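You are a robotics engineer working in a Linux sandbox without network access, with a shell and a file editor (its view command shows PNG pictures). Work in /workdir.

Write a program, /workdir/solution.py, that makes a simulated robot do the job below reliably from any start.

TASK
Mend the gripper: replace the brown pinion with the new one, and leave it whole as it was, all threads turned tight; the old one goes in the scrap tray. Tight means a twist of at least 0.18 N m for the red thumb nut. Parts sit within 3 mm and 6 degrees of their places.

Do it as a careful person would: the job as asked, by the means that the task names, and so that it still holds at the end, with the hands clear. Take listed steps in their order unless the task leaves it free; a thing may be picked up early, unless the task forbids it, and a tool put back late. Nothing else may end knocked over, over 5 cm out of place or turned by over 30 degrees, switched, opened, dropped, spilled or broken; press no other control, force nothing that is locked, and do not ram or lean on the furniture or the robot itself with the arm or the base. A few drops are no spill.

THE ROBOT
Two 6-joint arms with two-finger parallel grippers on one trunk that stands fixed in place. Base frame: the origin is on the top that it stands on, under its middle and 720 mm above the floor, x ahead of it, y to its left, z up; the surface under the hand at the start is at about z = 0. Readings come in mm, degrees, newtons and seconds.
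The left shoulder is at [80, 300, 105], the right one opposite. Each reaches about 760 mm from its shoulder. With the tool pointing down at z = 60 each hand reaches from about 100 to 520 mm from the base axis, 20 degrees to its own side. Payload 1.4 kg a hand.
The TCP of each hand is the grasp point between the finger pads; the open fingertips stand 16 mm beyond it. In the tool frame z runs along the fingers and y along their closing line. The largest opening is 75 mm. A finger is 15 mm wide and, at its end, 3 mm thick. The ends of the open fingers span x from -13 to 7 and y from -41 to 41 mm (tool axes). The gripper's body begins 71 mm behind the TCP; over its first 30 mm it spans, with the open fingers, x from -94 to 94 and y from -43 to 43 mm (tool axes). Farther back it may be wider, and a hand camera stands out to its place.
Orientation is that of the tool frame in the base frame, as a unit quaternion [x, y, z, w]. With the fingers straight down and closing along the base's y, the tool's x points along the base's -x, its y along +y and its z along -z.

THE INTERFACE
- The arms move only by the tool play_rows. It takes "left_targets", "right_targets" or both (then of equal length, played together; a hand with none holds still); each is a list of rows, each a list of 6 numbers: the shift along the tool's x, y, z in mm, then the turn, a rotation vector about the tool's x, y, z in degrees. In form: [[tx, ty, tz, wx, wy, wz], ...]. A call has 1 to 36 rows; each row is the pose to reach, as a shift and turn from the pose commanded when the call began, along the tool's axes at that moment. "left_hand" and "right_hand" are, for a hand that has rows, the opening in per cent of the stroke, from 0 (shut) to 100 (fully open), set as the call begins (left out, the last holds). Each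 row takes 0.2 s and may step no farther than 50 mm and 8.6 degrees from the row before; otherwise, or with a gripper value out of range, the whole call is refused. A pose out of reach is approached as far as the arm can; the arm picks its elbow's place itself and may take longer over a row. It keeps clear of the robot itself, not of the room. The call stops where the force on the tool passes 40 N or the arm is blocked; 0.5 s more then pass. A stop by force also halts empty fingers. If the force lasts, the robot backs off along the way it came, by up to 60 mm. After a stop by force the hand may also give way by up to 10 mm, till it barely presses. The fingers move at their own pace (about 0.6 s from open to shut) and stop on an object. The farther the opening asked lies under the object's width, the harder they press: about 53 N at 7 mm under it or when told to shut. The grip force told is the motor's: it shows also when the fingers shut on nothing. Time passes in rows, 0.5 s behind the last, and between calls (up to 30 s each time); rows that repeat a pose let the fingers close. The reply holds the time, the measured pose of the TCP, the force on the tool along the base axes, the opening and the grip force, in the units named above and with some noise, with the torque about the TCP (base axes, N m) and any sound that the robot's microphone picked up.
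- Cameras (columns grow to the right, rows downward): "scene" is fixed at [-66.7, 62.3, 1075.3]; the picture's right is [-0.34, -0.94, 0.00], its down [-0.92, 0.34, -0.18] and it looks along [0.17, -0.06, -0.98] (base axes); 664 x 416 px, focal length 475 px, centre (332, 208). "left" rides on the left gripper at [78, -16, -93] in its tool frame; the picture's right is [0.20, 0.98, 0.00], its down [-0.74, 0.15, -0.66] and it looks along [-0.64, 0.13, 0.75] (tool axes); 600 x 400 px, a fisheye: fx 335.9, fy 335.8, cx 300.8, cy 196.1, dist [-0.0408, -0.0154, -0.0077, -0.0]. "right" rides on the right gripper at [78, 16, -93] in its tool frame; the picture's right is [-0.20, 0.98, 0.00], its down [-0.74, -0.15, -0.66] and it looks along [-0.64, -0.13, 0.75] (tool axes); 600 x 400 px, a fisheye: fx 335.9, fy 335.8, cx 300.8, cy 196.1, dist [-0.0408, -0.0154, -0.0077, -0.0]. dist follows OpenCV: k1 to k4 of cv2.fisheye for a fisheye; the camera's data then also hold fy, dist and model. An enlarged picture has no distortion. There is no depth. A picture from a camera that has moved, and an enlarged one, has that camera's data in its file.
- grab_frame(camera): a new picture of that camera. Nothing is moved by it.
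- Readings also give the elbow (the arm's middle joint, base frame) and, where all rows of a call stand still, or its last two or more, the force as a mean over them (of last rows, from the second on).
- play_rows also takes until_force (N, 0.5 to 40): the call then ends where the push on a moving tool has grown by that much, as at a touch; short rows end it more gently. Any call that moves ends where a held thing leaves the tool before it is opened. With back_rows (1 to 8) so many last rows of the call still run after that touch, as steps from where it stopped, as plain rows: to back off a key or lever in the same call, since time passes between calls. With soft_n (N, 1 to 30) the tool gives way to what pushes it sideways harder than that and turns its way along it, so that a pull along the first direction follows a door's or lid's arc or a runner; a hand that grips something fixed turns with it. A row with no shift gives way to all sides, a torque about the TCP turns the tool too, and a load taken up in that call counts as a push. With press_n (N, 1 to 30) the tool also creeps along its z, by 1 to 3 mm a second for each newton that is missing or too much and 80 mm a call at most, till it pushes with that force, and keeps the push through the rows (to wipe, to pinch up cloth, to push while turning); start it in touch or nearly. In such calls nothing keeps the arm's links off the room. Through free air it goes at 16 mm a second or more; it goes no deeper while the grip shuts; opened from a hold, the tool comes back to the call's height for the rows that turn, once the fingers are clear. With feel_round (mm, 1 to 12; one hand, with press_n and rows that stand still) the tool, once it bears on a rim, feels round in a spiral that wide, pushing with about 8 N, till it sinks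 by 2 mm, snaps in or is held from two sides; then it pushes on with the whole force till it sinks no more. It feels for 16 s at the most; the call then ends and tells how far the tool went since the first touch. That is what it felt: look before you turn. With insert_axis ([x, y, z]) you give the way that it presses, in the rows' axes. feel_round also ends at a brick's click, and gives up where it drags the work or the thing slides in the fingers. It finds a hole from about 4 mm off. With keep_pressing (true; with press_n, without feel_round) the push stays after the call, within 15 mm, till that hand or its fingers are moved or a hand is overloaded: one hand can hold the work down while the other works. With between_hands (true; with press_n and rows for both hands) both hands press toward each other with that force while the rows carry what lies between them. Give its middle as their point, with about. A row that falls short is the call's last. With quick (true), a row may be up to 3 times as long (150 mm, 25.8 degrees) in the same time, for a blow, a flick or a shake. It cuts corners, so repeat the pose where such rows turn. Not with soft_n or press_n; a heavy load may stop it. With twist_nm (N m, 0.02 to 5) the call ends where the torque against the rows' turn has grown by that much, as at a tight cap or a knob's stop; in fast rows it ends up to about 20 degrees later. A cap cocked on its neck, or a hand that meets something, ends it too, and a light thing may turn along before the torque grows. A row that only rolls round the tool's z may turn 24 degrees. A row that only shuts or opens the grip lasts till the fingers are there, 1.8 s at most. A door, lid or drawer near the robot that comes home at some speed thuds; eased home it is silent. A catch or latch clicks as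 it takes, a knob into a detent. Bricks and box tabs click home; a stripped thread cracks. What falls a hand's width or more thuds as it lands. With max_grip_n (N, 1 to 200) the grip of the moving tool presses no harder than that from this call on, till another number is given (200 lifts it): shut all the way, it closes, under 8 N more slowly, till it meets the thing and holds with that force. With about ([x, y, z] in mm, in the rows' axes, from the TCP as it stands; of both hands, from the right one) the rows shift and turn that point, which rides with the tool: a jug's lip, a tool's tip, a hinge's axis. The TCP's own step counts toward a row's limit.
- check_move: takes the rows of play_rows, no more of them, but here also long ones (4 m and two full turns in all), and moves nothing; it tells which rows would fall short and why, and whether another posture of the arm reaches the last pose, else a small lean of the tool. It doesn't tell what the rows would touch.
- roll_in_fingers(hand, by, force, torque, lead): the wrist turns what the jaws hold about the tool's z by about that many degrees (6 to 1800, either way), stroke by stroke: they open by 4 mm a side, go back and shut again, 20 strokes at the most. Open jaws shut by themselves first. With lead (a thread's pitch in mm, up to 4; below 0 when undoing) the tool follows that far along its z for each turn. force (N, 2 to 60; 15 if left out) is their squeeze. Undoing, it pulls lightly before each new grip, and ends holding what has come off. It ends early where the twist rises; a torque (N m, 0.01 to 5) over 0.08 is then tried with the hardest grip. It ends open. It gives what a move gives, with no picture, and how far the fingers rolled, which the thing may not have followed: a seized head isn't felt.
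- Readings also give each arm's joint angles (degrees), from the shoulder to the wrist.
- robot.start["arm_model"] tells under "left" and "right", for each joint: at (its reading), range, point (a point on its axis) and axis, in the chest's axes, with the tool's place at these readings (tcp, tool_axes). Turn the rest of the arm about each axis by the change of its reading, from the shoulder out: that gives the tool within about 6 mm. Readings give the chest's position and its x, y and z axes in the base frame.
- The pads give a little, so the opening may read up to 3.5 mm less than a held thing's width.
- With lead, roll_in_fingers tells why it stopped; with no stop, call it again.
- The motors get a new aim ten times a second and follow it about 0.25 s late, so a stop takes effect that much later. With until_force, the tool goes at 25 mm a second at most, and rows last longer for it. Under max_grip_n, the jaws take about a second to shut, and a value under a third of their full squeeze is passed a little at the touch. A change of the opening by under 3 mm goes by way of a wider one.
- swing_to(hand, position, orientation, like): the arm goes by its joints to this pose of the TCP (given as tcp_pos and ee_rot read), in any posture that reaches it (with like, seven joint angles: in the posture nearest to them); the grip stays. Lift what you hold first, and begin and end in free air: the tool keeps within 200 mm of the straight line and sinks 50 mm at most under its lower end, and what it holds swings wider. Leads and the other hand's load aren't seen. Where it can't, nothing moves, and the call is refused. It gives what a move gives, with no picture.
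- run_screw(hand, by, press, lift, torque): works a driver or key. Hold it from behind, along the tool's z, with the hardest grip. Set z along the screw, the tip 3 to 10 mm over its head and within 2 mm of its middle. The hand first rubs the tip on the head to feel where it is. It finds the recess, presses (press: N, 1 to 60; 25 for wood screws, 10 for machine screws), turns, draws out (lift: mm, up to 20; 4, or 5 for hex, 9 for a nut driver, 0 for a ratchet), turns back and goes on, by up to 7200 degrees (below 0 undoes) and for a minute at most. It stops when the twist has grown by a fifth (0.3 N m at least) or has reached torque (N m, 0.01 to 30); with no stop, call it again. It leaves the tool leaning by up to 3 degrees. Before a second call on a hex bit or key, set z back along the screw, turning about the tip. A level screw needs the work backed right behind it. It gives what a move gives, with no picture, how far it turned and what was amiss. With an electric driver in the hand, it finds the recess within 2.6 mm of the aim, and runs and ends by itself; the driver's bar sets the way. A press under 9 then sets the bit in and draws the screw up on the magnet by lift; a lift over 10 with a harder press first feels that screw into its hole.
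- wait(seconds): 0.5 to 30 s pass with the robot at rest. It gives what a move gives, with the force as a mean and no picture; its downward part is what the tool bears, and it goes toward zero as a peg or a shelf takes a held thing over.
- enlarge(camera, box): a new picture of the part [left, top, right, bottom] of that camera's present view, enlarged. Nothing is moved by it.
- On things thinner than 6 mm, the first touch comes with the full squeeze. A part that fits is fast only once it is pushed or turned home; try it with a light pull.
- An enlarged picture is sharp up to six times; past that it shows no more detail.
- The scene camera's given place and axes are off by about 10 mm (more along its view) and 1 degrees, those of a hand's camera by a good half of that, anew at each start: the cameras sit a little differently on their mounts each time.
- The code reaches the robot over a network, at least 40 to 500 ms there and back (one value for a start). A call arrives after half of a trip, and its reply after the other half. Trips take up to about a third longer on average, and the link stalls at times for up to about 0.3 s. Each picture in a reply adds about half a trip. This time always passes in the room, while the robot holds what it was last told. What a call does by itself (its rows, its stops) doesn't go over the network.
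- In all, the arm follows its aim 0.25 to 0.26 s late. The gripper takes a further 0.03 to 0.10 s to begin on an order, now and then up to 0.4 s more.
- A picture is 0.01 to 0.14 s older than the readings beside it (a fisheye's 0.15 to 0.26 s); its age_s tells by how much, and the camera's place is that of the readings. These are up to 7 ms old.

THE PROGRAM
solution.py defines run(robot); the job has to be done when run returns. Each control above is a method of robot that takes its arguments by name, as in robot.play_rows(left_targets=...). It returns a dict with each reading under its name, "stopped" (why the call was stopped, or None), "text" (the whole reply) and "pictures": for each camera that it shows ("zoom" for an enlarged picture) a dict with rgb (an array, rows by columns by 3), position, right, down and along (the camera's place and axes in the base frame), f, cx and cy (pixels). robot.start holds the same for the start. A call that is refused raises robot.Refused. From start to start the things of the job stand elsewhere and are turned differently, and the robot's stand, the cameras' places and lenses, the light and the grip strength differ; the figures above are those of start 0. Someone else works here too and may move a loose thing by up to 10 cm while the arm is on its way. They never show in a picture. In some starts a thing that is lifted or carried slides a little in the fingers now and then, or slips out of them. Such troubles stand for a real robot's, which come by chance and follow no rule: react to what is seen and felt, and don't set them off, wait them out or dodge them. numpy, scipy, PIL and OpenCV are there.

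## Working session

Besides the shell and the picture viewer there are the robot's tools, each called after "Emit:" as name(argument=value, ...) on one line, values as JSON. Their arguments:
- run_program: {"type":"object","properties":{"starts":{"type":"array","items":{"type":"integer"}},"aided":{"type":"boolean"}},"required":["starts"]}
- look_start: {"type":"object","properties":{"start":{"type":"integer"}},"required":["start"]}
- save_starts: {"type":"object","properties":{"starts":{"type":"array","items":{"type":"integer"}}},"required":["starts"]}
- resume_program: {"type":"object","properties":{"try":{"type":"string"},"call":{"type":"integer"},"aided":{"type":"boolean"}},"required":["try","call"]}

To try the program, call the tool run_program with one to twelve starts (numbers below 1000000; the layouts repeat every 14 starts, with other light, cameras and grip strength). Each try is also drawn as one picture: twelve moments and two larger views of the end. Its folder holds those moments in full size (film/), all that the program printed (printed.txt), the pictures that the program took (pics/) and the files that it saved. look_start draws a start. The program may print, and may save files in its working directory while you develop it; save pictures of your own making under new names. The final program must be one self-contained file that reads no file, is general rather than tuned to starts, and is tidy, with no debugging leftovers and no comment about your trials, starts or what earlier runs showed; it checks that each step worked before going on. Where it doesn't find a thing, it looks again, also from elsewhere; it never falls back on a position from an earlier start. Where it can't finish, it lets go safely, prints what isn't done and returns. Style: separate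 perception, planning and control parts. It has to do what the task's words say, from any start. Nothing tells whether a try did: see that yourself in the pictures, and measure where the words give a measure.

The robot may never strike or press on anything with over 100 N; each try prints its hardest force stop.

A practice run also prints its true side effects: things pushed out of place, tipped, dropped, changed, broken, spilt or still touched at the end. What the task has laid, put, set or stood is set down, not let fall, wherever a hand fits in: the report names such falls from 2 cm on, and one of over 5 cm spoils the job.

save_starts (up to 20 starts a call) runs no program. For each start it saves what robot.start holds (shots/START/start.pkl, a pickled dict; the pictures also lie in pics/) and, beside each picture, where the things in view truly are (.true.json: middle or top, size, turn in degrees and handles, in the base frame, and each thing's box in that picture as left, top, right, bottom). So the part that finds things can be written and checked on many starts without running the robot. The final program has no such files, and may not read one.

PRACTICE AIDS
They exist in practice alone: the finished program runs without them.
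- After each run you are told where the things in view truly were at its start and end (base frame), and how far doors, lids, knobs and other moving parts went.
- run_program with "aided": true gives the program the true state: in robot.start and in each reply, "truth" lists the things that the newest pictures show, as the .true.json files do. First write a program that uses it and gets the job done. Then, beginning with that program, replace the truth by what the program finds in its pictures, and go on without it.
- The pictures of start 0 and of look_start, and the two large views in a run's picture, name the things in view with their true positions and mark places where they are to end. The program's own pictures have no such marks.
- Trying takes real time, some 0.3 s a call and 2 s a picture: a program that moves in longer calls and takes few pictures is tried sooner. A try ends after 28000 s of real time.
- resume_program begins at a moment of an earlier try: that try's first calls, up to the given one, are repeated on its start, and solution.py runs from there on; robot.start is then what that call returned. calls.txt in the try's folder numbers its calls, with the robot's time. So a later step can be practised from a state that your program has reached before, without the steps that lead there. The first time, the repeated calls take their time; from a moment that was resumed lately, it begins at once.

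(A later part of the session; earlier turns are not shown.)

```bash
cd /workdir && cat src/a_geometry.py src/b_parts.py src/c_view.py
```

```text
"""Mend the rack-and-pinion gripper: swap its brown pinion for the new one.

Lengths are in mm and angles in degrees; poses are 4x4 matrices.
"""
import re

import cv2
import numpy as np
from scipy.spatial import ConvexHull
from scipy.spatial.transform import Rotation


# =============================================================================
# Geometry
# =============================================================================

def pose(position=(0, 0, 0), turn=(0, 0, 0)):
    """Pose from a position and a rotation vector."""
    matrix = np.eye(4)
    matrix[:3, :3] = Rotation.from_rotvec(np.array(turn, float), degrees=True).as_matrix()
    matrix[:3, 3] = position
    return matrix


def flat(x=0.0, y=0.0, z=0.0, yaw=0.0):
    """Level pose."""
    return pose((x, y, z), (0, 0, yaw))


def inverse(matrix):
    result = np.eye(4)
    result[:3, :3] = matrix[:3, :3].T
    result[:3, 3] = -matrix[:3, :3].T @ matrix[:3, 3]
    return result


def apply(matrix, points):
    return np.asarray(points, float) @ matrix[:3, :3].T + matrix[:3, 3]


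def six(matrix):
    """Position and rotation vector of a pose, as six numbers."""
    return np.r_[matrix[:3, 3], Rotation.from_matrix(matrix[:3, :3]).as_rotvec(degrees=True)]


def unsix(numbers):
    return pose(numbers[:3], numbers[3:])


def yaw_of(matrix):
    return float(np.degrees(np.arctan2(matrix[1, 0], matrix[0, 0])))


def levelled(matrix):
    """The same place and turn, standing on the bench."""
    return flat(matrix[0, 3], matrix[1, 3], 0, yaw_of(matrix))


def distance(first, second):
    return float(np.linalg.norm(first[:2, 3] - second[:2, 3]))


def tilt_of(matrix):
    return float(np.degrees(np.arccos(np.clip(matrix[2, 2], -1, 1))))


def wrap(angle, period=360.0):
    return (angle + period / 2) % period - period / 2


def unit(vectors):
    return vectors / np.maximum(np.linalg.norm(vectors, axis=-1, keepdims=True), 1e-9)


DOWN = np.diag([-1.0, 1.0, -1.0, 1.0])


def hand_at(x, y, z, yaw, lean=0.0):
    """The tool pointing down. Its camera looks toward yaw, and lean swings the fingers that way."""
    return flat(x, y, z, yaw) @ pose(turn=(0, -lean, 0)) @ DOWN


def heading_of(tool):
    return yaw_of(tool @ DOWN)


def rectangle(x0, x1, y0, y1):
    return np.array([[x0, y0], [x1, y0], [x1, y1], [x0, y1]], float)


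def circle(radius, x=0.0, y=0.0, count=24):
    angles = np.arange(count) * 2 * np.pi / count
    return np.c_[x + radius * np.cos(angles), y + radius * np.sin(angles)]


def rounded(half_x, half_y, radius):
    points = []
    for quarter, (sx, sy) in enumerate(((1, 1), (-1, 1), (-1, -1), (1, -1))):
        angles = np.radians(quarter * 90 + np.linspace(0, 90, 6))
        points.append(np.c_[sx * (half_x - radius) + radius * np.cos(angles),
                            sy * (half_y - radius) + radius * np.sin(angles)])
    return np.vstack(points)


def at_height(outline, z):
    return np.c_[outline, np.full(len(outline), float(z))]


class Shape:
    """The edges of a part, to be found in pictures, and convex solids that hide what is behind."""

    def __init__(self):
        self.edges = np.zeros((0, 4, 3))    # both ends, then the normals of the two faces
        self.sharp = np.zeros(0, bool)      # an edge that isn't sharp shows only as a silhouette
        self.solids = []
        self.corners = np.zeros((0, 3))

    def add_edges(self, start, end, first, second, sharp=True):
        edges = np.stack(np.broadcast_arrays(start, end, first, second), axis=1)
        self.edges = np.concatenate([self.edges, edges])
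        self.sharp = np.r_[self.sharp, np.broadcast_to(sharp, len(edges))]

    def add_solid(self, points):
        self.solids.append(np.unique(ConvexHull(points).equations.round(6), axis=0))
        self.corners = np.vstack([self.corners, points])

    def add_loft(self, lower, upper, rims="lu", sides=True, solid=True):
        """The body between two rings, which run anticlockwise as seen from beyond the upper one."""
        lower, upper = np.asarray(lower, float), np.asarray(upper, float)
        next_lower, next_upper = np.roll(lower, -1, 0), np.roll(upper, -1, 0)
        walls = unit(np.cross(next_upper - lower, upper - next_lower))
        axis = unit(np.cross(upper - upper.mean(0), next_upper - upper.mean(0)).sum(0))
        axis = axis * np.sign(axis @ (upper.mean(0) - lower.mean(0)))
        if "l" in rims:
            self.add_edges(lower, next_lower, walls, -axis)
        if "u" in rims:
            self.add_edges(upper, next_upper, walls, axis)
        if sides:
            before = np.roll(walls, 1, 0)
            self.add_edges(lower, upper, walls, before, (walls * before).sum(1) < 0.6)
        if solid:
            self.add_solid(np.vstack([lower, upper]))

    def add_prism(self, outline, z0, z1, **options):
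        self.add_loft(at_height(outline, z0), at_height(outline, z1), **options)

    def add_box(self, x0, x1, y0, y1, z0, z1, **options):
        self.add_prism(rectangle(min(x0, x1), max(x0, x1), min(y0, y1), max(y0, y1)), z0, z1, **options)

    def add_block(self, x0, x1, y0, y1, z0, z1):
        """A box that hides things and has no edges of its own."""
        self.add_box(x0, x1, y0, y1, z0, z1, rims="", sides=False)

    def add_rim(self, outline, z):
        """The rim of a hole in a face that looks up."""
        ring = at_height(outline, z)
        up = np.array([0.0, 0.0, 1.0])
        self.add_edges(ring, np.roll(ring, -1, 0), up, up)

    def placed(self, matrix):
        turn = matrix[:3, :3]
        result = Shape()
        result.edges = self.edges @ turn.T
        result.edges[:, :2] += matrix[:3, 3]
        result.sharp = self.sharp
        back = inverse(matrix)
        result.solids = [planes @ back for planes in self.solids]
        result.corners = apply(matrix, self.corners)
        return result

    def __add__(self, other):
        result = Shape()
        result.edges = np.concatenate([self.edges, other.edges])
        result.sharp = np.r_[self.sharp, other.sharp]
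        result.solids = self.solids + other.solids
        result.corners = np.vstack([self.corners, other.corners])
        return result

    def outline(self, spacing=15.0):
        """Points all along the edges."""
        counts = np.ceil(np.linalg.norm(self.edges[:, 1] - self.edges[:, 0], axis=1) / spacing).astype(int)
        shares = np.concatenate([np.arange(count) / count for count in counts])
        return self.points(np.repeat(np.arange(len(counts)), counts), shares)[0]

    def samples(self, eye, spacing):
        """Edge numbers and places along them, for the edges that may show from the eye."""
        start, end, first, second = self.edges.transpose(1, 0, 2)
        sight = unit(eye - (start + end) / 2)
        facing_a, facing_b = (first * sight).sum(1) > 0, (second * sight).sum(1) > 0
        shown = np.flatnonzero(np.where(self.sharp, facing_a | facing_b, facing_a != facing_b))
        lengths = np.linalg.norm(np.cross(end - start, sight), axis=1)[shown] / spacing
        marks = np.r_[0, np.cumsum(lengths)]
        spots = np.arange(0.5, marks[-1])
        index = np.searchsorted(marks, spots) - 1
        return shown[index], (spots - marks[index]) / lengths[index]

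    def points(self, index, share):
        start, end = self.edges[index, 0], self.edges[index, 1]
        return start + (end - start) * share[:, None], unit(end - start)

    def hides(self, eye, points, grow=-0.15):
        """Which points lie behind or inside the solids, as seen from the eye."""
        if not self.solids or not len(points):
            return np.zeros(len(points), bool)
        planes = np.vstack(self.solids)
        first = np.cumsum([0] + [len(solid) for solid in self.solids[:-1]])
        slope = (points - eye) @ planes[:, :3].T
        slope[np.abs(slope) < 1e-9] = 1e-9
        crossing = (grow - planes[:, :3] @ eye - planes[:, 3]) / slope
        enter = np.maximum.reduceat(np.where(slope < 0, crossing, 0.0), first, axis=1)
        leave = np.minimum.reduceat(np.where(slope > 0, crossing, 1.0), first, axis=1)
        return (enter < leave).any(1)
from a_geometry import *  # DEV


# =============================================================================
# The parts. The gripper's frame has its origin on the bench under the pinion, x toward a stud.
# =============================================================================

FLOOR = 28.0
SHAFT_TOP = 37.7
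RIM = 44.7
STUD_X = 58.0
STUD_TOP = 60.9
PINION_HEIGHT = 9.6
JAW_HEIGHT = 47.5
COVER_FOOT = 45.0
COVER_TOP = 53.0
NUT_HEIGHT = 32.0
FINGERTIP = 14.4
TRAY_FLOOR = 4.0


def finger_shape(opening):
    """The robot's two fingers, in the tool frame."""
    shape = Shape()
    sections = (((-5.95, 0.13, 14.4), (5.6, 0.13, 14.4), (5.6, 2.9, 14.4), (-5.95, 2.2, 14.4)),
                ((-22.5, 0.36, -5), (5.7, 1.49, -12.6), (5.7, 7.66, -12.6), (-22.5, 4, -5)),
                ((-50.8, 2.39, -36), (5.9, 2.96, -42), (5.9, 19.8, -42), (-50.8, 8, -36)))
    for side in (1, -1):
        rings = [((np.array(ring) + (0, opening / 2, 0)) * (1, side, 1))[::side] for ring in sections]
        shape.add_loft(rings[1], rings[0], rims="u")
        shape.add_loft(rings[2], rings[1], rims="")
    shape.sharp[:] = False
    return shape


def hand_shape(opening):
    """The fingers with the carriage behind them."""
    shape = finger_shape(opening)
    shape.add_block(-60, 6, -62, 62, -100, -50)
    return shape


def hand_points(opening):
    """Points on the underside of the hand and its camera, in the tool frame."""
    rail = [(x, y, -71) for x in (-94, -60, -25, 10) for y in (-85, -50, -17, 17, 50, 85)]
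    camera = [(x, y, -75) for x in (60, 95) for y in (-30, 0, 30)]
    return np.vstack([finger_shape(opening).corners, rail, camera])


def nut_shape():
    shape = Shape()
    angles = np.arange(48) * 2 * np.pi / 48
    radius = 12.15 + 0.74 * np.cos(8 * angles)
    shape.add_prism(np.c_[radius * np.cos(angles), radius * np.sin(angles)], 21.7, NUT_HEIGHT, solid=False)
    shape.add_prism(circle(11.9, count=12), 21.7, NUT_HEIGHT, rims="", sides=False)
    shape.add_rim(circle(3.24), NUT_HEIGHT)
    shape.add_prism(circle(7.27), 0, 21.7, rims="l")
    return shape


def cover_shape():
    shape = Shape()
    shape.add_prism(rounded(69.04, 29.09, 5.35), 1.1, 8, solid=False)
    shape.add_rim(rectangle(-41.15, 41.15, -10.23, 10.23), 8)
    for side in (1, -1):
        shape.add_block(-66, 66, side * 10.23, side * 29.09, 1.1, 8)
        shape.add_block(side * 41.15, side * 69.04, -26, 26, 1.1, 8)
        shape.add_box(-37.7, 37.7, side * 18, side * 21.93, 8, 16.7, rims="u")
        shape.add_rim(circle(3.5, side * STUD_X, count=16), 8)
    return shape


def body_shape():
    shape = Shape()
    shape.add_box(-70, 70, -32, 32, 22.9, RIM, solid=False)
    shape.add_block(-70, 70, -31.5, 31.5, 23.4, FLOOR)
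    shape.add_prism(rounded(48, 27.4, 4), 2, 22.9, rims="l")
    shape.add_rim(rectangle(-41.95, 41.95, -29.7, 29.7), RIM)
    shape.add_rim(rectangle(-40.3, 40.3, -28.3, 28.3), 42.7)
    for side in (1, -1):
        end_wall = ((40.3, FLOOR), (40.3, 42.7), (41.95, RIM), (70, RIM), (70, FLOOR))
        side_wall = ((28.3, FLOOR), (28.3, 42.7), (29.7, RIM), (32, RIM), (32, FLOOR))
        shape.add_solid(np.array([(side * x, y, z) for x, z in end_wall for y in (-32, 32)]))
        shape.add_solid(np.array([(x, side * y, z) for y, z in side_wall for x in (-45, 45)]))
        shape.add_box(side * 33.3, side * 40.2, -12.1, 12.1, FLOOR, 35.8, rims="u")
        shape.add_prism(circle(3.1, side * STUD_X, count=16), RIM, STUD_TOP - 1, rims="")
        shape.add_prism(circle(2.0, side * STUD_X, count=16), STUD_TOP - 1, STUD_TOP, rims="u", sides=False)
    foot, shoulder, tip = (at_height(rectangle(-half, half, -half, half), z)
                           for half, z in ((4, FLOOR), (4, 35.4), (3.1, SHAFT_TOP)))
    shape.add_loft(foot, shoulder, rims="l")
    shape.add_loft(shoulder, tip)
    return shape


def pinion_shape():
    shape = Shape()
    tooth = np.array([(11.8, -1.89), (15, -1.71), (17.43, -0.65), (17.43, 0.65), (15, 1.71), (11.8, 1.89)])
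    teeth = [apply(flat(yaw=30 * i), at_height(tooth, 0))[:, :2] for i in range(12)]
    for outline in teeth + [circle(11.8, count=12)]:
        shape.add_prism(outline, 0, PINION_HEIGHT, rims="", sides=False)
    shape.add_prism(np.vstack(teeth), 0, PINION_HEIGHT, solid=False)
    shape.add_rim(rectangle(-4.23, 4.23, -4.23, 4.23), PINION_HEIGHT)
    return shape


def jaw_shape():
    """A jaw, with the pinion's axis as its origin when it stands fully open."""
    shape = Shape()
    shape.add_box(-39.5, 15.6, 13.17, 28.2, 9.6, 16.0)
    shape.add_box(-39.5, 15.6, 18, 28.2, 0, 9.6, rims="l")
    shape.add_block(-39.5, -30, 8, 14, 9.8, 16.0)
    foot, knee, top = (at_height(rectangle(x, -30, -6.06, 9.12), z)
                       for x, z in ((-39.5, 9.8), (-39.5, 25), (-34.95, JAW_HEIGHT)))
    shape.add_loft(foot, knee, rims="l")
    shape.add_loft(knee, top, rims="u")
    pad = np.array([(-30, y, z) for y, z in rectangle(-4.94, 8.14, 27.4, 47)])
    shape.add_edges(pad, np.roll(pad, -1, 0), (1.0, 0, 0), (1.0, 0, 0))
    return shape


def tray_shape():
    shape = Shape()
    shape.add_prism(rounded(65, 45, 11), 0, 28, solid=False)
    for side in (1, -1):
        shape.add_block(-55, 55, side * 42, side * 45, 0, 28)
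        shape.add_block(side * 62, side * 65, -35, 35, 0, 28)
    return shape


class Kind:
    """A sort of thing. A patch of one of its colours lies at that height and spans about that size."""

    def __init__(self, shape, period, colours, face, size, width=0.0, grips=(), catches=()):
        self.shape, self.period = shape, period
        self.colours, self.face, self.size = colours.split(), face, size
        self.width = width          # between the fingers
        self.grips = grips          # tool poses in the thing's frame that serve in the gripper too
        self.catches = catches      # heights over its seat at which it meets something on the way in


BODY = Kind(body_shape(), 180, "grey dark", 40, (144, 72))
TRAY = Kind(tray_shape(), 180, "red", 22, (132, 92))
NUT = Kind(nut_shape(), 45, "red", 28, (27, 25), 24, [hand_at(0, 0, 36, yaw) for yaw in range(0, 360, 15)], (1.9,))
COVER = Kind(cover_shape(), 360, "grey white", 8, (140, 62), 45, [hand_at(0, 0, 24, yaw) for yaw in (0, 180)], (30.5, 15.9))
JAW = Kind(jaw_shape(), 360, "yellow", 20, (60, 40), 14.5,
           [hand_at(-34, 1.5, 48.4, yaw) for yaw in (180, 0)], (16.7, 9.6))
NEW_PINION, OLD_PINION = (Kind(pinion_shape(), 90, colour, 8, (36, 34), 34,
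                               [hand_at(0, 0, 16.8, yaw) for yaw in (75, 105, 255, 285)], (9.7,))
                          for colour in ("white", "brown"))
from b_parts import *  # DEV


# =============================================================================
# Perception: pictures and the fitting of shapes to them
# =============================================================================

class View:
    """One picture with its lens. Points are in the camera's own frame."""

    def __init__(self, picture):
        self.rgb = np.ascontiguousarray(picture["rgb"], np.uint8)
        self.size = np.array(self.rgb.shape[1::-1])
        self.focal = np.array([picture["f"], picture.get("fy", picture["f"])], float)
        self.centre = np.array([picture["cx"], picture["cy"]], float) - 0.5
        self.dist = np.array(picture["dist"], float) if picture.get("model") == "fisheye" else None
        self.given = np.eye(4)
        axes = np.array([picture["right"], picture["down"], picture["along"]], float).T
        self.given[:3, :3] = Rotation.from_matrix(axes).as_matrix()
        self.given[:3, 3] = picture["position"]
        self.forget()

    def forget(self):
        """Drop the working copies of the picture."""
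        self._slopes, self._edge_maps = {}, {}

    def _bend(self, angle):
        return angle * (1 + sum(k * angle ** (2 * i + 2) for i, k in enumerate(self.dist)))

    def project(self, points):
        points = np.asarray(points, float)
        if self.dist is None:
            plane = points[..., :2] / np.maximum(points[..., 2:], 1e-3)
        else:
            radius = np.maximum(np.linalg.norm(points[..., :2], axis=-1, keepdims=True), 1e-9)
            plane = points[..., :2] / radius * self._bend(np.minimum(np.arctan2(radius, points[..., 2:]), 1.3))
        return plane * self.focal + self.centre

    def rays(self, pixels):
        plane = (np.asarray(pixels, float) - self.centre) / self.focal
        if self.dist is None:
            return unit(np.concatenate([plane, np.ones_like(plane[..., :1])], -1))
        radius = np.maximum(np.linalg.norm(plane, axis=-1, keepdims=True), 1e-9)
        table = np.linspace(0, 1.3, 400)
        angle = np.interp(radius, self._bend(table), table)
        return np.concatenate([plane / radius * np.sin(angle), np.cos(angle)], -1)

    def contains(self, pixels, margin=0):
        return ((pixels >= margin) & (pixels <= self.size - 1 - margin)).all(-1)

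    def slopes(self, blur):
        """Colour gradients along x and y, raised where the picture is dark."""
        if blur not in self._slopes:
            image = cv2.GaussianBlur(self.rgb.astype(np.float32), (0, 0), blur)
            gain = blur / np.sqrt(cv2.blur(image.mean(2), (25, 25)) + 8)[..., None]
            self._slopes[blur] = [cv2.Sobel(image, cv2.CV_32F, 1 - i, i) * gain for i in (0, 1)]
        return self._slopes[blur]

    def edge_maps(self, slack):
        """For eight directions, how clear an edge across that direction lies within slack pixels."""
        if slack not in self._edge_maps:
            along_x, along_y = self.slopes(1.2)
            power = np.stack([((along_x * np.cos(angle) + along_y * np.sin(angle)) ** 2).sum(2)
                              for angle in np.arange(8, dtype=np.float32) * np.float32(np.pi / 8)], 2)
            most = power.max(2, keepdims=True)
            maps = most / (most + 3.0 ** 2) * (power / (most + 1e-6)) ** 3
            disc = cv2.getStructuringElement(cv2.MORPH_ELLIPSE, (2 * slack + 1, 2 * slack + 1))
            maps = cv2.GaussianBlur(cv2.dilate(maps, disc), (0, 0), 0.6 * slack + 0.3)
            self._edge_maps[slack] = maps - 0.6 * maps.mean(2, keepdims=True)
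        return self._edge_maps[slack]

    def edge_strength(self, pixels, normals, blur):
        """Contrast across the normals, averaged over a short stretch of edge; pixels is N x M x 2."""
        along = normals[:, None, ::-1] * (1, -1)
        total = 0
        for shift in (-2.0, 0.0, 2.0):
            spots = (pixels + along * shift).astype(np.float32)
            for slope, part in zip(self.slopes(blur), normals.T):
                total = total + cv2.remap(slope, spots, None, cv2.INTER_LINEAR) * part[:, None, None]
        return np.linalg.norm(total, axis=2) / 3


def visible_edges(view, shape, placed, screen=None, spacing=7.0):
    """Samples of the edges that the view shows of a shape; screen is what stands before it."""
    eye = inverse(placed)[:3, 3]
    scale = view.focal[0] / np.linalg.norm(shape.corners.mean(0) - eye)
    index, share = shape.samples(eye, spacing / scale)
    points, tangents = shape.points(index, share)
    seen = apply(placed, points)
    keep = view.contains(view.project(seen), 3) & (seen[:, 2] > 5) & ~shape.hides(eye, points)
    if screen is not None:
        keep &= ~screen.hides(np.zeros(3), seen, grow=0.6)
    return index[keep], share[keep], points[keep], tangents[keep]


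def edge_normals(view, placed, points, tangents):
    pixels = view.project(apply(placed, points))
    along = unit(view.project(apply(placed, points + 0.1 * tangents)) - pixels)
    return pixels, along[:, ::-1] * (1, -1)


def edge_candidates(view, pixels, normals, reach, blur):
    """Offsets and strengths of the best three picture edges along each normal."""
    steps = np.arange(-np.ceil(reach) - 1, np.ceil(reach) + 2)
    strength = view.edge_strength(pixels[:, None] + normals[:, None] * steps[:, None], normals, blur)
    left, middle, right = strength[:, :-2], strength[:, 1:-1], strength[:, 2:]
    peak = np.where((middle >= left) & (middle > right), middle, 0.0)
    offset = steps[1:-1] + 0.5 * (left - right) / np.minimum(left - 2 * middle + right, -1e-6) * (peak > 0)
    best = np.argsort(-peak, axis=1)[:, :3]
    return np.take_along_axis(offset, best, 1), np.take_along_axis(peak, best, 1)


def edge_pull(view, pixels, normals, reach, blur):
    """How far along its normal each sample's edge lies, and how much that counts."""
    offset, strength = edge_candidates(view, pixels, normals, reach, blur)
    trust = strength ** 2 / (strength ** 2 + 2.5 ** 2) * np.sqrt(strength / (strength[:, :1] + 1e-6))
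    trust = trust * np.clip(1 - (offset / (reach + 0.5)) ** 2, 0, 1) ** 2
    best = np.argmax(trust, axis=1)[:, None]
    return np.take_along_axis(offset, best, 1)[:, 0], np.take_along_axis(trust, best, 1)[:, 0]


class Fit:
    """A shape's pose in the camera's frame, how well its edges were met and how sure the pose is."""

    def __init__(self, placed, score, count, information):
        self.placed, self.score, self.count, self.information = placed, score, count, information


def fit_shape(view, shape, placed, screen=None, spread=(20, 20, 20, 20, 20, 20), prior=None,
              reaches=(10, 7, 5, 3.5, 2.5, 2, 2)):
    """Pull a shape onto the picture's edges. It may stray by about spread (own axes) from prior."""
    prior = placed if prior is None else prior
    stiffness = np.diag(1 / np.asarray(spread, float) ** 2)
    nudges = [unsix(row * 0.01) for row in np.eye(6)]
    score, count, information = 0.0, 0, np.zeros((6, 6))
    for reach in reaches:
        _, _, points, tangents = visible_edges(view, shape, placed, screen)
        count = len(points)
        if count < 8:
            return Fit(placed, 0.0, count, np.zeros((6, 6)))
        for _ in range(2):
            pixels, normals = edge_normals(view, placed, points, tangents)
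            offset, trust = edge_pull(view, pixels, normals, reach, 2.0 if reach > 6 else 1.2)
            jacobian = np.stack([((view.project(apply(placed @ nudge, points)) - pixels) * normals).sum(1)
                                 for nudge in nudges], axis=1) / 0.01
            stray, step = six(inverse(prior) @ placed), np.zeros(6)
            for _ in range(4):
                weight = trust / (1 + ((offset - jacobian @ step) / (0.3 * reach)) ** 2) / (0.75 * reach) ** 2
                information = jacobian.T @ (jacobian * weight[:, None])
                step = np.linalg.solve(information + stiffness, jacobian.T @ (weight * offset) - stiffness @ stray)
            placed = placed @ unsix(step)
        score = float(trust.mean())
    return Fit(placed, score, count, information)


def search_shape(view, shape, placed, screen, span, yaws, most=4):
    """The likeliest poses of a shape within span of placed, in its own xy plane, at the given turns."""
    pixel = np.linalg.norm(apply(placed, shape.corners.mean(0))) / view.focal[0]
    step = max(span / 11, 3 * pixel)
    marks = np.arange(-np.ceil(span / step), np.ceil(span / step) + 1) * step
    shifts = np.stack(np.meshgrid(marks, marks, [0.0]), -1).reshape(-1, 3)
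    maps = view.edge_maps(int(np.clip(round(0.5 * step / pixel), 2, 9)))
    found = []
    for yaw in yaws:
        turned = placed @ flat(yaw=yaw)
        _, _, points, tangents = visible_edges(view, shape, turned, screen)
        if len(points) < 8:
            continue
        every = len(points) // 200 + 1
        points, tangents = points[::every], tangents[::every]
        normals = edge_normals(view, turned, points, tangents)[1]
        direction = np.round(np.arctan2(normals[:, 1], normals[:, 0]) * 8 / np.pi).astype(int) % 8
        pixels = view.project(apply(turned, points) + (shifts @ placed[:3, :3].T)[:, None])
        columns, rows = np.clip(np.round(pixels).astype(int), 0, view.size - 1).transpose(2, 0, 1)
        scores = (maps[rows, columns, direction] * view.contains(pixels)).mean(1)
        grid = scores.reshape(len(marks), -1).astype(np.float32)
        peaks = np.flatnonzero(grid == cv2.dilate(grid, np.ones((3, 3), np.uint8)))
        found += [(scores[i], *shifts[i, :2], yaw) for i in peaks[np.argsort(-scores[peaks])[:most]]]
    return [placed @ flat(x, y, 0, yaw) for _, x, y, yaw in sorted(found, reverse=True)[:most]]


def locate_shape(view, shape, placed, screen=None, span=6.0, yaws=(0,), spread=(8, 8, 3, 2, 2, 8)):
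    """Search for a shape round a pose, and fit it."""
    fits = [fit_shape(view, shape, guess, screen, spread)
            for guess in [placed] + search_shape(view, shape, placed, screen, span, yaws)]
    return max(fits, key=lambda fit: fit.score * min(fit.count / 30, 1))
```

```bash
cd /workdir && cat src/d_kinematics.py src/e_finding.py
```

```text
from c_view import *  # DEV


# =============================================================================
# Perception: where the hand truly is
# =============================================================================

CAMERA_MOUNT = {"left": unsix([77.44, -16.01, -93.68, -34.356, -27.953, 74.608]),
                "right": unsix([77.5, 16.08, -93.1, -29.414, -36.272, 96.869])}
FISHEYE_SIZE = np.array([600, 400])


class Chain:
    """The kinematics of one arm, in terms of its six joint readings."""

    def __init__(self, start, side):
        model = start["arm_model"][side]
        chest = np.eye(4)
        chest[:3, :3], chest[:3, 3] = np.array(start["chest axes"]).T, start["chest position"]
        self.used = [i for i, axis in enumerate(model["axis"]) if any(axis)]
        self.rest = np.array(model["at"])[self.used]
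        self.limits = np.array(model["range"])[self.used]
        self.points = apply(chest, np.array(model["point"])[self.used])
        self.axes = unit(np.array(model["axis"])[self.used] @ chest[:3, :3].T)
        self.tool = chest @ pose(model["tcp"], Rotation.from_matrix(np.array(model["tool_axes"]).T).as_rotvec(True))
        self.foot = self.points[0, :2]

    def links(self, joints):
        """The tool's pose, and a point on each joint's axis with its direction."""
        turns = Rotation.from_rotvec(self.axes * (joints - self.rest)[:, None], degrees=True).as_matrix()
        turn, shift = np.eye(3), np.zeros(3)
        points, axes = np.zeros((6, 3)), np.zeros((6, 3))
        for i in range(6):
            points[i], axes[i] = turn @ self.points[i] + shift, turn @ self.axes[i]
            turn = turn @ turns[i]
            shift = points[i] - turn @ self.points[i]
        carrier = np.eye(4)
        carrier[:3, :3], carrier[:3, 3] = turn, shift
        return carrier @ self.tool, points, axes

    def forward(self, joints):
        return self.links(joints)[0]

    def jacobian(self, joints, point=(0, 0, 0)):
        """Shift of a point of the tool, and the tool's turn, per degree of each joint (base axes)."""
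        tool, points, axes = self.links(joints)
        return np.vstack([np.radians(np.cross(axes, apply(tool, point) - points)).T, axes.T])

    def bearing(self, position):
        x, y = np.asarray(position)[:2] - self.foot
        return float(np.degrees(np.arctan2(y, x)))

    def radius(self, position):
        return float(np.linalg.norm(np.asarray(position)[:2] - self.foot))

    def outward(self, position):
        return np.r_[unit(np.asarray(position)[:2] - self.foot), 0]

    def solve(self, target, joints=None, forward=None):
        """Joint readings that put the tool at the target, or None; limits are not checked."""
        forward = forward or self.forward
        if joints is None:
            bearing = self.bearing(apply(target, (-44, 0, -150)))
            roll = wrap(heading_of(target) - bearing)
            joints = np.array([bearing * np.sign(self.axes[0, 2]), 10, 105, 65, 90, roll * np.sign(self.axes[5, 2])])
        for _ in range(25):
            error = difference(target, forward(joints))
            if np.abs(error).max() < 0.005:
                return joints
            jacobian = self.jacobian(joints)
            step = np.linalg.solve(jacobian.T @ jacobian + 1e-4 * np.eye(6), jacobian.T @ error)
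            joints = joints + step * min(1.0, 20 / np.abs(step).max())
        return None

    def within_limits(self, joints, margin=2.0):
        return joints is not None and bool(((joints > self.limits[:, 0] + margin)
                                            & (joints < self.limits[:, 1] - margin)).all())


def difference(target, present, point=(0, 0, 0)):
    """Shift of a point, and turn, that lead from one pose to the other (base axes)."""
    turn = Rotation.from_matrix(target[:3, :3] @ present[:3, :3].T).as_rotvec(degrees=True)
    return np.r_[apply(target, point) - apply(present, point), turn]


class Calibration:
    """A Kalman filter for the arm's errors, the camera's mount and the thing that it looks at.

    Its frame is the base frame, made level with the bench and with z = 0 on it.
    """

    STAND, OFFSET, SAG, PLAY, MOUNT, THING = (slice(0, 3), slice(3, 9), slice(9, 11), 11, slice(12, 18), slice(18, 21))
    UNEXPLAINED = np.array([0.15, 0.15, 0.15, 0.07, 0.07, 0.07])

    def __init__(self, chain, side):
        self.chain, self.side = chain, side
        self.state = np.zeros(21)
        self.state[self.PLAY] = 0.16
        self.covariance = np.diag(np.r_[3, 0.8, 0.8, 0.01, 1, 1.5, 2.5, 3, 2, 0.3, 0.3, 0.04,
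                                        7, 7, 7, 0.7, 0.7, 0.7, 1, 1, 1] ** 2)
        self.drift = np.diag(np.r_[0.1, 0.02, 0.02, 0, [0.03] * 5, [0] * 12] ** 2)

    def tool(self, joints, play=0.0, state=None):
        """The tool's true pose; play (-1 to 1) is the way that the first joint last turned."""
        state = self.state if state is None else state
        upper_arm = np.sin(np.radians(joints[1]))
        forearm = np.cos(np.radians(joints[1] + joints[2] - 100)) - 1
        angles = joints + state[self.OFFSET]
        angles[1:3] += state[self.SAG] * (upper_arm + 0.6 * forearm, forearm)
        angles[0] -= state[self.PLAY] * play
        height, roll, pitch = state[self.STAND]
        foot = np.r_[self.chain.foot, 0]
        return pose(foot + (0, 0, height), (roll, pitch, 0)) @ pose(-foot) @ self.chain.forward(angles)

    def mount(self, state=None):
        return unsix((self.state if state is None else state)[self.MOUNT]) @ CAMERA_MOUNT[self.side]

    def _learn(self, mismatch, information):
        """Move the state so that mismatch(state) vanishes, as far as the information warrants."""
        state = self.state
        for _ in range(2):
            value = mismatch(state)
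            jacobian = np.stack([mismatch(state + row * 0.01) - value for row in np.eye(len(state))], 1) / 0.01
            gain = np.linalg.solve(np.eye(len(state)) + self.covariance @ jacobian.T @ information @ jacobian,
                                   self.covariance @ jacobian.T @ information)
            state = self.state - gain @ (value + jacobian @ (self.state - state))
        self.state = state
        self.covariance = (np.eye(len(state)) - gain @ jacobian) @ self.covariance

    def _softened(self, information, share=1.0):
        return np.linalg.solve(np.eye(6) + information * (share * self.UNEXPLAINED) ** 2, information)

    def learn_fingers(self, fit):
        self._learn(lambda state: six(inverse(fit.placed) @ inverse(self.mount(state))),
                    self._softened(fit.information, 0.7))

    def learn_thing(self, joints, play, fit, share=1.0, again=False):
        """Take in the sight of a thing that stands level on the bench, and return its pose.

        With again, the thing is the one seen last and has not been touched since.
        """
        if not again:
            seen = self.tool(joints, play) @ self.mount() @ fit.placed
            self.state[self.THING] = seen[0, 3], seen[1, 3], yaw_of(seen)
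            self.covariance[self.THING, :] = self.covariance[:, self.THING] = 0
            self.covariance[self.THING, self.THING] = np.eye(3) * 30 ** 2
            self.covariance += self.drift

        def mismatch(state):
            x, y, yaw = state[self.THING]
            camera = self.tool(joints, play, state) @ self.mount(state)
            return six(inverse(fit.placed) @ inverse(camera) @ flat(x, y, 0, yaw))

        self._learn(mismatch, self._softened(fit.information, share))
        x, y, yaw = self.state[self.THING]
        return flat(x, y, 0, yaw)
from d_kinematics import *  # DEV
from harness import note, tstr  # DEV


# =============================================================================
# Perception: what stands where on the bench
# =============================================================================

# Bounds of log(red / green), of log(blue / green) and of the brightness.
COLOURS = {"bench": ((-0.7, -0.14), (0.07, 0.45), (42, 999)), "red": ((0.65, 9), (-9, 9), (25, 999)),
           "yellow": ((0.05, 0.5), (-9, -0.95), (40, 999)), "brown": ((0.2, 0.55), (-0.95, -0.4), (25, 999)),
           "white": ((-0.14, 0.2), (-0.3, 0.08), (105, 999)), "grey": ((-0.16, 0.2), (-0.3, 0.25), (0, 999)),
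           "dark": ((-0.16, 0.2), (-0.3, 0.25), (0, 85))}


def colour_mask(view, colour):
    red, green, blue = cv2.split(cv2.GaussianBlur(view.rgb.astype(np.float32), (0, 0), 0.8) + 4)
    measures = np.log(red / green), np.log(blue / green), (red + green + blue) / 3
    return np.all([(least < measure) & (measure < most) for measure, (least, most) in zip(measures, COLOURS[colour])], 0)


def bench_seen(view, camera, points):
    """Which of these points of the bench's plane show as bare bench."""
    seen = apply(inverse(camera), points)
    pixels = view.project(seen)
    columns, rows = np.clip(np.round(pixels).astype(int), 0, view.size - 1).T
    mask, light = colour_mask(view, "bench"), view.rgb.mean(2)
    if mask.any():
        mask &= light > 0.45 * np.median(light[mask])
    return mask[rows, columns] & view.contains(pixels) & (seen[:, 2] > 0)


def patches(view, camera, colour, height, size):
    """Level poses, long side along x, of the patches of a colour that have about this size at this height."""
    mask = cv2.morphologyEx(colour_mask(view, colour).astype(np.uint8), cv2.MORPH_CLOSE, np.ones((3, 3), np.uint8))
    if colour == "dark":    # the blurred outline of any light thing passes for dark
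        mask = cv2.morphologyEx(mask, cv2.MORPH_OPEN, np.ones((7, 7), np.uint8))
    found = []
    for outline in cv2.findContours(mask, cv2.RETR_EXTERNAL, cv2.CHAIN_APPROX_NONE)[0]:
        rays = view.rays(outline[:, 0]) @ camera[:3, :3].T
        if len(rays) < 16 or rays[:, 2].max() > -0.3:
            continue
        points = camera[:2, 3] + rays[:, :2] * (height - camera[2, 3]) / rays[:, 2:]
        (x, y), sides, angle = cv2.minAreaRect(points.astype(np.float32))
        shares = np.sort(sides)[::-1] / size
        if shares.min() > 0.65 and shares.max() < 1.6:
            found.append(flat(x, y, 0, angle + 90 * (sides[1] > sides[0])))
    return found


def guesses_by_colour(view, camera, kind):
    """Where things of a kind may stand, each with the turns that are worth trying."""
    turns = {NUT: (0, 15, 30), NEW_PINION: range(0, 30, 10), OLD_PINION: range(0, 30, 10)}.get(kind, (-6, 0, 6))
    middle = flat(*-(kind.shape.corners.max(0) + kind.shape.corners.min(0))[:2] / 2)
    found = [patch for colour in kind.colours for patch in patches(view, camera, colour, kind.face, kind.size)]
    if kind is JAW:
        return [(patch @ flat(yaw=turn) @ middle, range(-40, 41, 10)) for patch in found for turn in range(0, 360, 90)]
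    return [(patch, turns) for patch in found]


def guesses_by_nuts(view, camera):
    """Where the whole gripper may stand, from pairs of red nuts."""
    spots = [patch[:2, 3] for patch in patches(view, camera, "red", COVER_TOP + NUT.face, NUT.size)]
    return [(flat(*(a + b) / 2, 0, np.degrees(np.arctan2(*(a - b)[::-1]))), (-4, 0, 4))
            for i, a in enumerate(spots) for b in spots[:i] if abs(np.linalg.norm(a - b) - 2 * STUD_X) < 22]


def guesses_nearby(view, camera, shape, last, screen):
    """Where a thing that has no colour of its own may have been pushed to."""
    found = search_shape(view, shape, inverse(camera) @ levelled(last), screen, 120, range(-90, 90, 9), most=3)
    return [(levelled(camera @ placed), (-4, 0, 4)) for placed in found]


def identify(view, kind, shape, placed, screen, span, turns, spread):
    """Locate a shape; of a pinion's teeth, tell which way the square hole lies."""
    fit = locate_shape(view, shape, placed, screen, span, turns, spread)
    if kind in (OLD_PINION, NEW_PINION):
        turned = [fit_shape(view, shape, fit.placed @ flat(yaw=turn), screen, spread, reaches=(3, 2, 2))
                  for turn in (-30, 0, 30)]
        fit = max(turned, key=lambda other: other.score)
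    return fit


class Sight:
    """A whole picture of a hand's camera, with the joint readings that place it."""

    def __init__(self, view, calibration, joints, play, opening):
        self.view, self.calibration, self.joints, self.play, self.opening = view, calibration, joints, play, opening

    @property
    def camera(self):
        return self.calibration.tool(self.joints, self.play) @ self.calibration.mount()

    @property
    def screen(self):
        return hand_shape(self.opening).placed(inverse(self.calibration.mount()))


class Thing:
    """A thing of the job and what is known of it. A part has a seat in the gripper's frame."""

    def __init__(self, name, kind, seat=None, seated=True):
        self.name, self.kind, self.seat = name, kind, seat
        self.fitted = seat if seated else None      # in the gripper's frame, while it is in there
        self.in_hand = None                         # in the tool frame, while it is held
        self.pose = None                            # in the base frame, while it stands by itself
        self.done = False

    @property
    def shape(self):
        return self.kind.shape


class Site:
    """The things of the job, and a map of what the hand has to keep clear of."""

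    CELL, ORIGIN, CELLS = 5.0, np.array([-400.0, -1000.0]), (260, 400)
    STEEPEST = 1.9      # whatever isn't known may rise this steeply from the edge of the bare bench

    def __init__(self):
        self.body, self.tray = Thing("gripper", BODY), Thing("scrap tray", TRAY)
        self.old = Thing("brown pinion", OLD_PINION, flat(z=FLOOR))
        self.new = Thing("new pinion", NEW_PINION, flat(z=FLOOR), seated=False)
        self.jaws = [Thing("jaw", JAW, flat(0, 0, FLOOR, yaw)) for yaw in (0, 180)]
        self.cover = Thing("cover", COVER, flat(z=COVER_FOOT))
        self.nuts = [Thing("thumb nut", NUT, flat(x, 0, COVER_TOP)) for x in (STUD_X, -STUD_X)]
        self.parts = [self.old, self.new, *self.jaws, self.cover, *self.nuts]
        self.bare = np.zeros(self.CELLS, bool)
        self.grid = np.stack(np.indices(self.CELLS), -1) * self.CELL + self.ORIGIN

    @property
    def held(self):
        return next((part for part in self.parts if part.in_hand is not None), None)

    def assembly(self, without=None):
        """The body and the parts that are in it, as one shape."""
        return sum((part.shape.placed(part.fitted) for part in self.parts
                    if part.fitted is not None and part is not without), self.body.shape)

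    def shape_of(self, thing):
        return self.assembly() if thing is self.body else thing.shape

    def pose_of(self, thing):
        return thing.pose if thing.fitted is None else self.body.pose @ thing.fitted

    def standing(self, without=None):
        """The shapes, in the base frame, of all that stands on the bench."""
        return [(self.assembly(without) if thing is self.body else thing.shape).placed(thing.pose)
                for thing in (self.body, self.tray, *self.parts) if thing.pose is not None and thing is not without]

    def cells(self, points):
        index = np.round((np.asarray(points)[..., :2] - self.ORIGIN) / self.CELL).astype(int)
        return tuple(np.moveaxis(np.clip(index, 0, np.array(self.CELLS) - 1), -1, 0))

    def _cover(self, layer, points, value):
        hull = cv2.convexHull(np.stack(self.cells(points)[::-1], 1).astype(np.int32))
        np.maximum(layer, cv2.fillConvexPoly(np.zeros_like(layer), hull, value), out=layer)

    def map_bench(self, sights):
        """Mark as bare what the sights show so, and the ground under the known things."""
        points = at_height(self.grid.reshape(-1, 2), 0)
        bare = np.zeros(self.CELLS, np.uint8)
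        for shape in self.standing():
            self._cover(bare, shape.corners, 1)
        bare = cv2.dilate(bare, np.ones((5, 5), np.uint8))
        for sight in sights:
            camera = sight.camera
            near = np.linalg.norm(points - camera[:3, 3], axis=1) < 2 * camera[2, 3]
            seen = (bench_seen(sight.view, camera, points) & near).reshape(self.CELLS).astype(np.uint8)
            bare |= cv2.morphologyEx(seen, cv2.MORPH_OPEN, np.ones((3, 3), np.uint8))
        self.bare = cv2.morphologyEx(bare, cv2.MORPH_CLOSE, np.ones((3, 3), np.uint8)) > 0

    def surrounded(self, shape, placed):
        """The share of bare bench round a thing; a drawing on the leaflet has little."""
        half = np.abs(shape.corners[:, :2]).max(0) + 20
        ring = circle(1, count=48)
        ring = half * ring / np.abs(ring).max(1, keepdims=True)
        return float(self.bare[self.cells(apply(placed, at_height(ring, 0)))].mean())

    def spot(self, thing, sights):
        """Where the sights show a thing most surely, or None."""
        shape = self.shape_of(thing)
        twins = [self.pose_of(part) for part in self.parts if part.kind is thing.kind and part is not thing
                 and (part.pose is not None or part.fitted is not None)]
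        best, most = None, 0.5
        for sight in sights:
            view, camera, screen = sight.view, sight.camera, sight.screen
            guesses = guesses_by_colour(view, camera, thing.kind)
            if thing is self.body:
                guesses += guesses_by_nuts(view, camera)
            if "grey" in thing.kind.colours and thing.pose is not None:
                guesses += guesses_nearby(view, camera, shape, thing.pose, screen)
            for guess, turns in guesses:
                ground = self.surrounded(shape, guess)
                if ground < 0.55 or any(distance(guess, twin) < 22 for twin in twins):
                    continue
                placed = inverse(camera) @ guess
                fit = identify(view, thing.kind, shape, placed, screen, 8, turns, (10, 10, 10, 3, 3, 8))
                shown = fit.count / max(len(visible_edges(view, shape, fit.placed)[0]), 15)
                merit = fit.score * min(ground / 0.8, shown / 0.8, 1) * view.contains(view.project(fit.placed[:3, 3]))
                note('   spot', thing.name, '%.2f s%.2f n%d g%.2f' % (merit, fit.score, fit.count, ground), (camera @ fit.placed)[:3, 3])  # DEV
                if merit > most:
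                    best, most = levelled(camera @ fit.placed), merit
            view.forget()
        if best is not None and thing.pose is not None and "grey" in thing.kind.colours:
            best = best @ flat(yaw=180 * (abs(wrap(yaw_of(best) - yaw_of(thing.pose))) > 90))
        return best

    def heights(self, without=None):
        """How high each cell of the bench may be built up."""
        inward = cv2.distanceTransform((~self.bare).astype(np.uint8), cv2.DIST_L2, 5) * self.CELL
        layer = np.minimum(self.STEEPEST * inward, 270).astype(np.float32)
        for shape in self.standing(without):
            top = shape.corners[:, 2].max()
            for level in np.unique(np.minimum(np.ceil(shape.corners[:, 2] / 8) * 8, top)):
                self._cover(layer, shape.corners[shape.corners[:, 2] > level - 8], float(level))
        return layer
```

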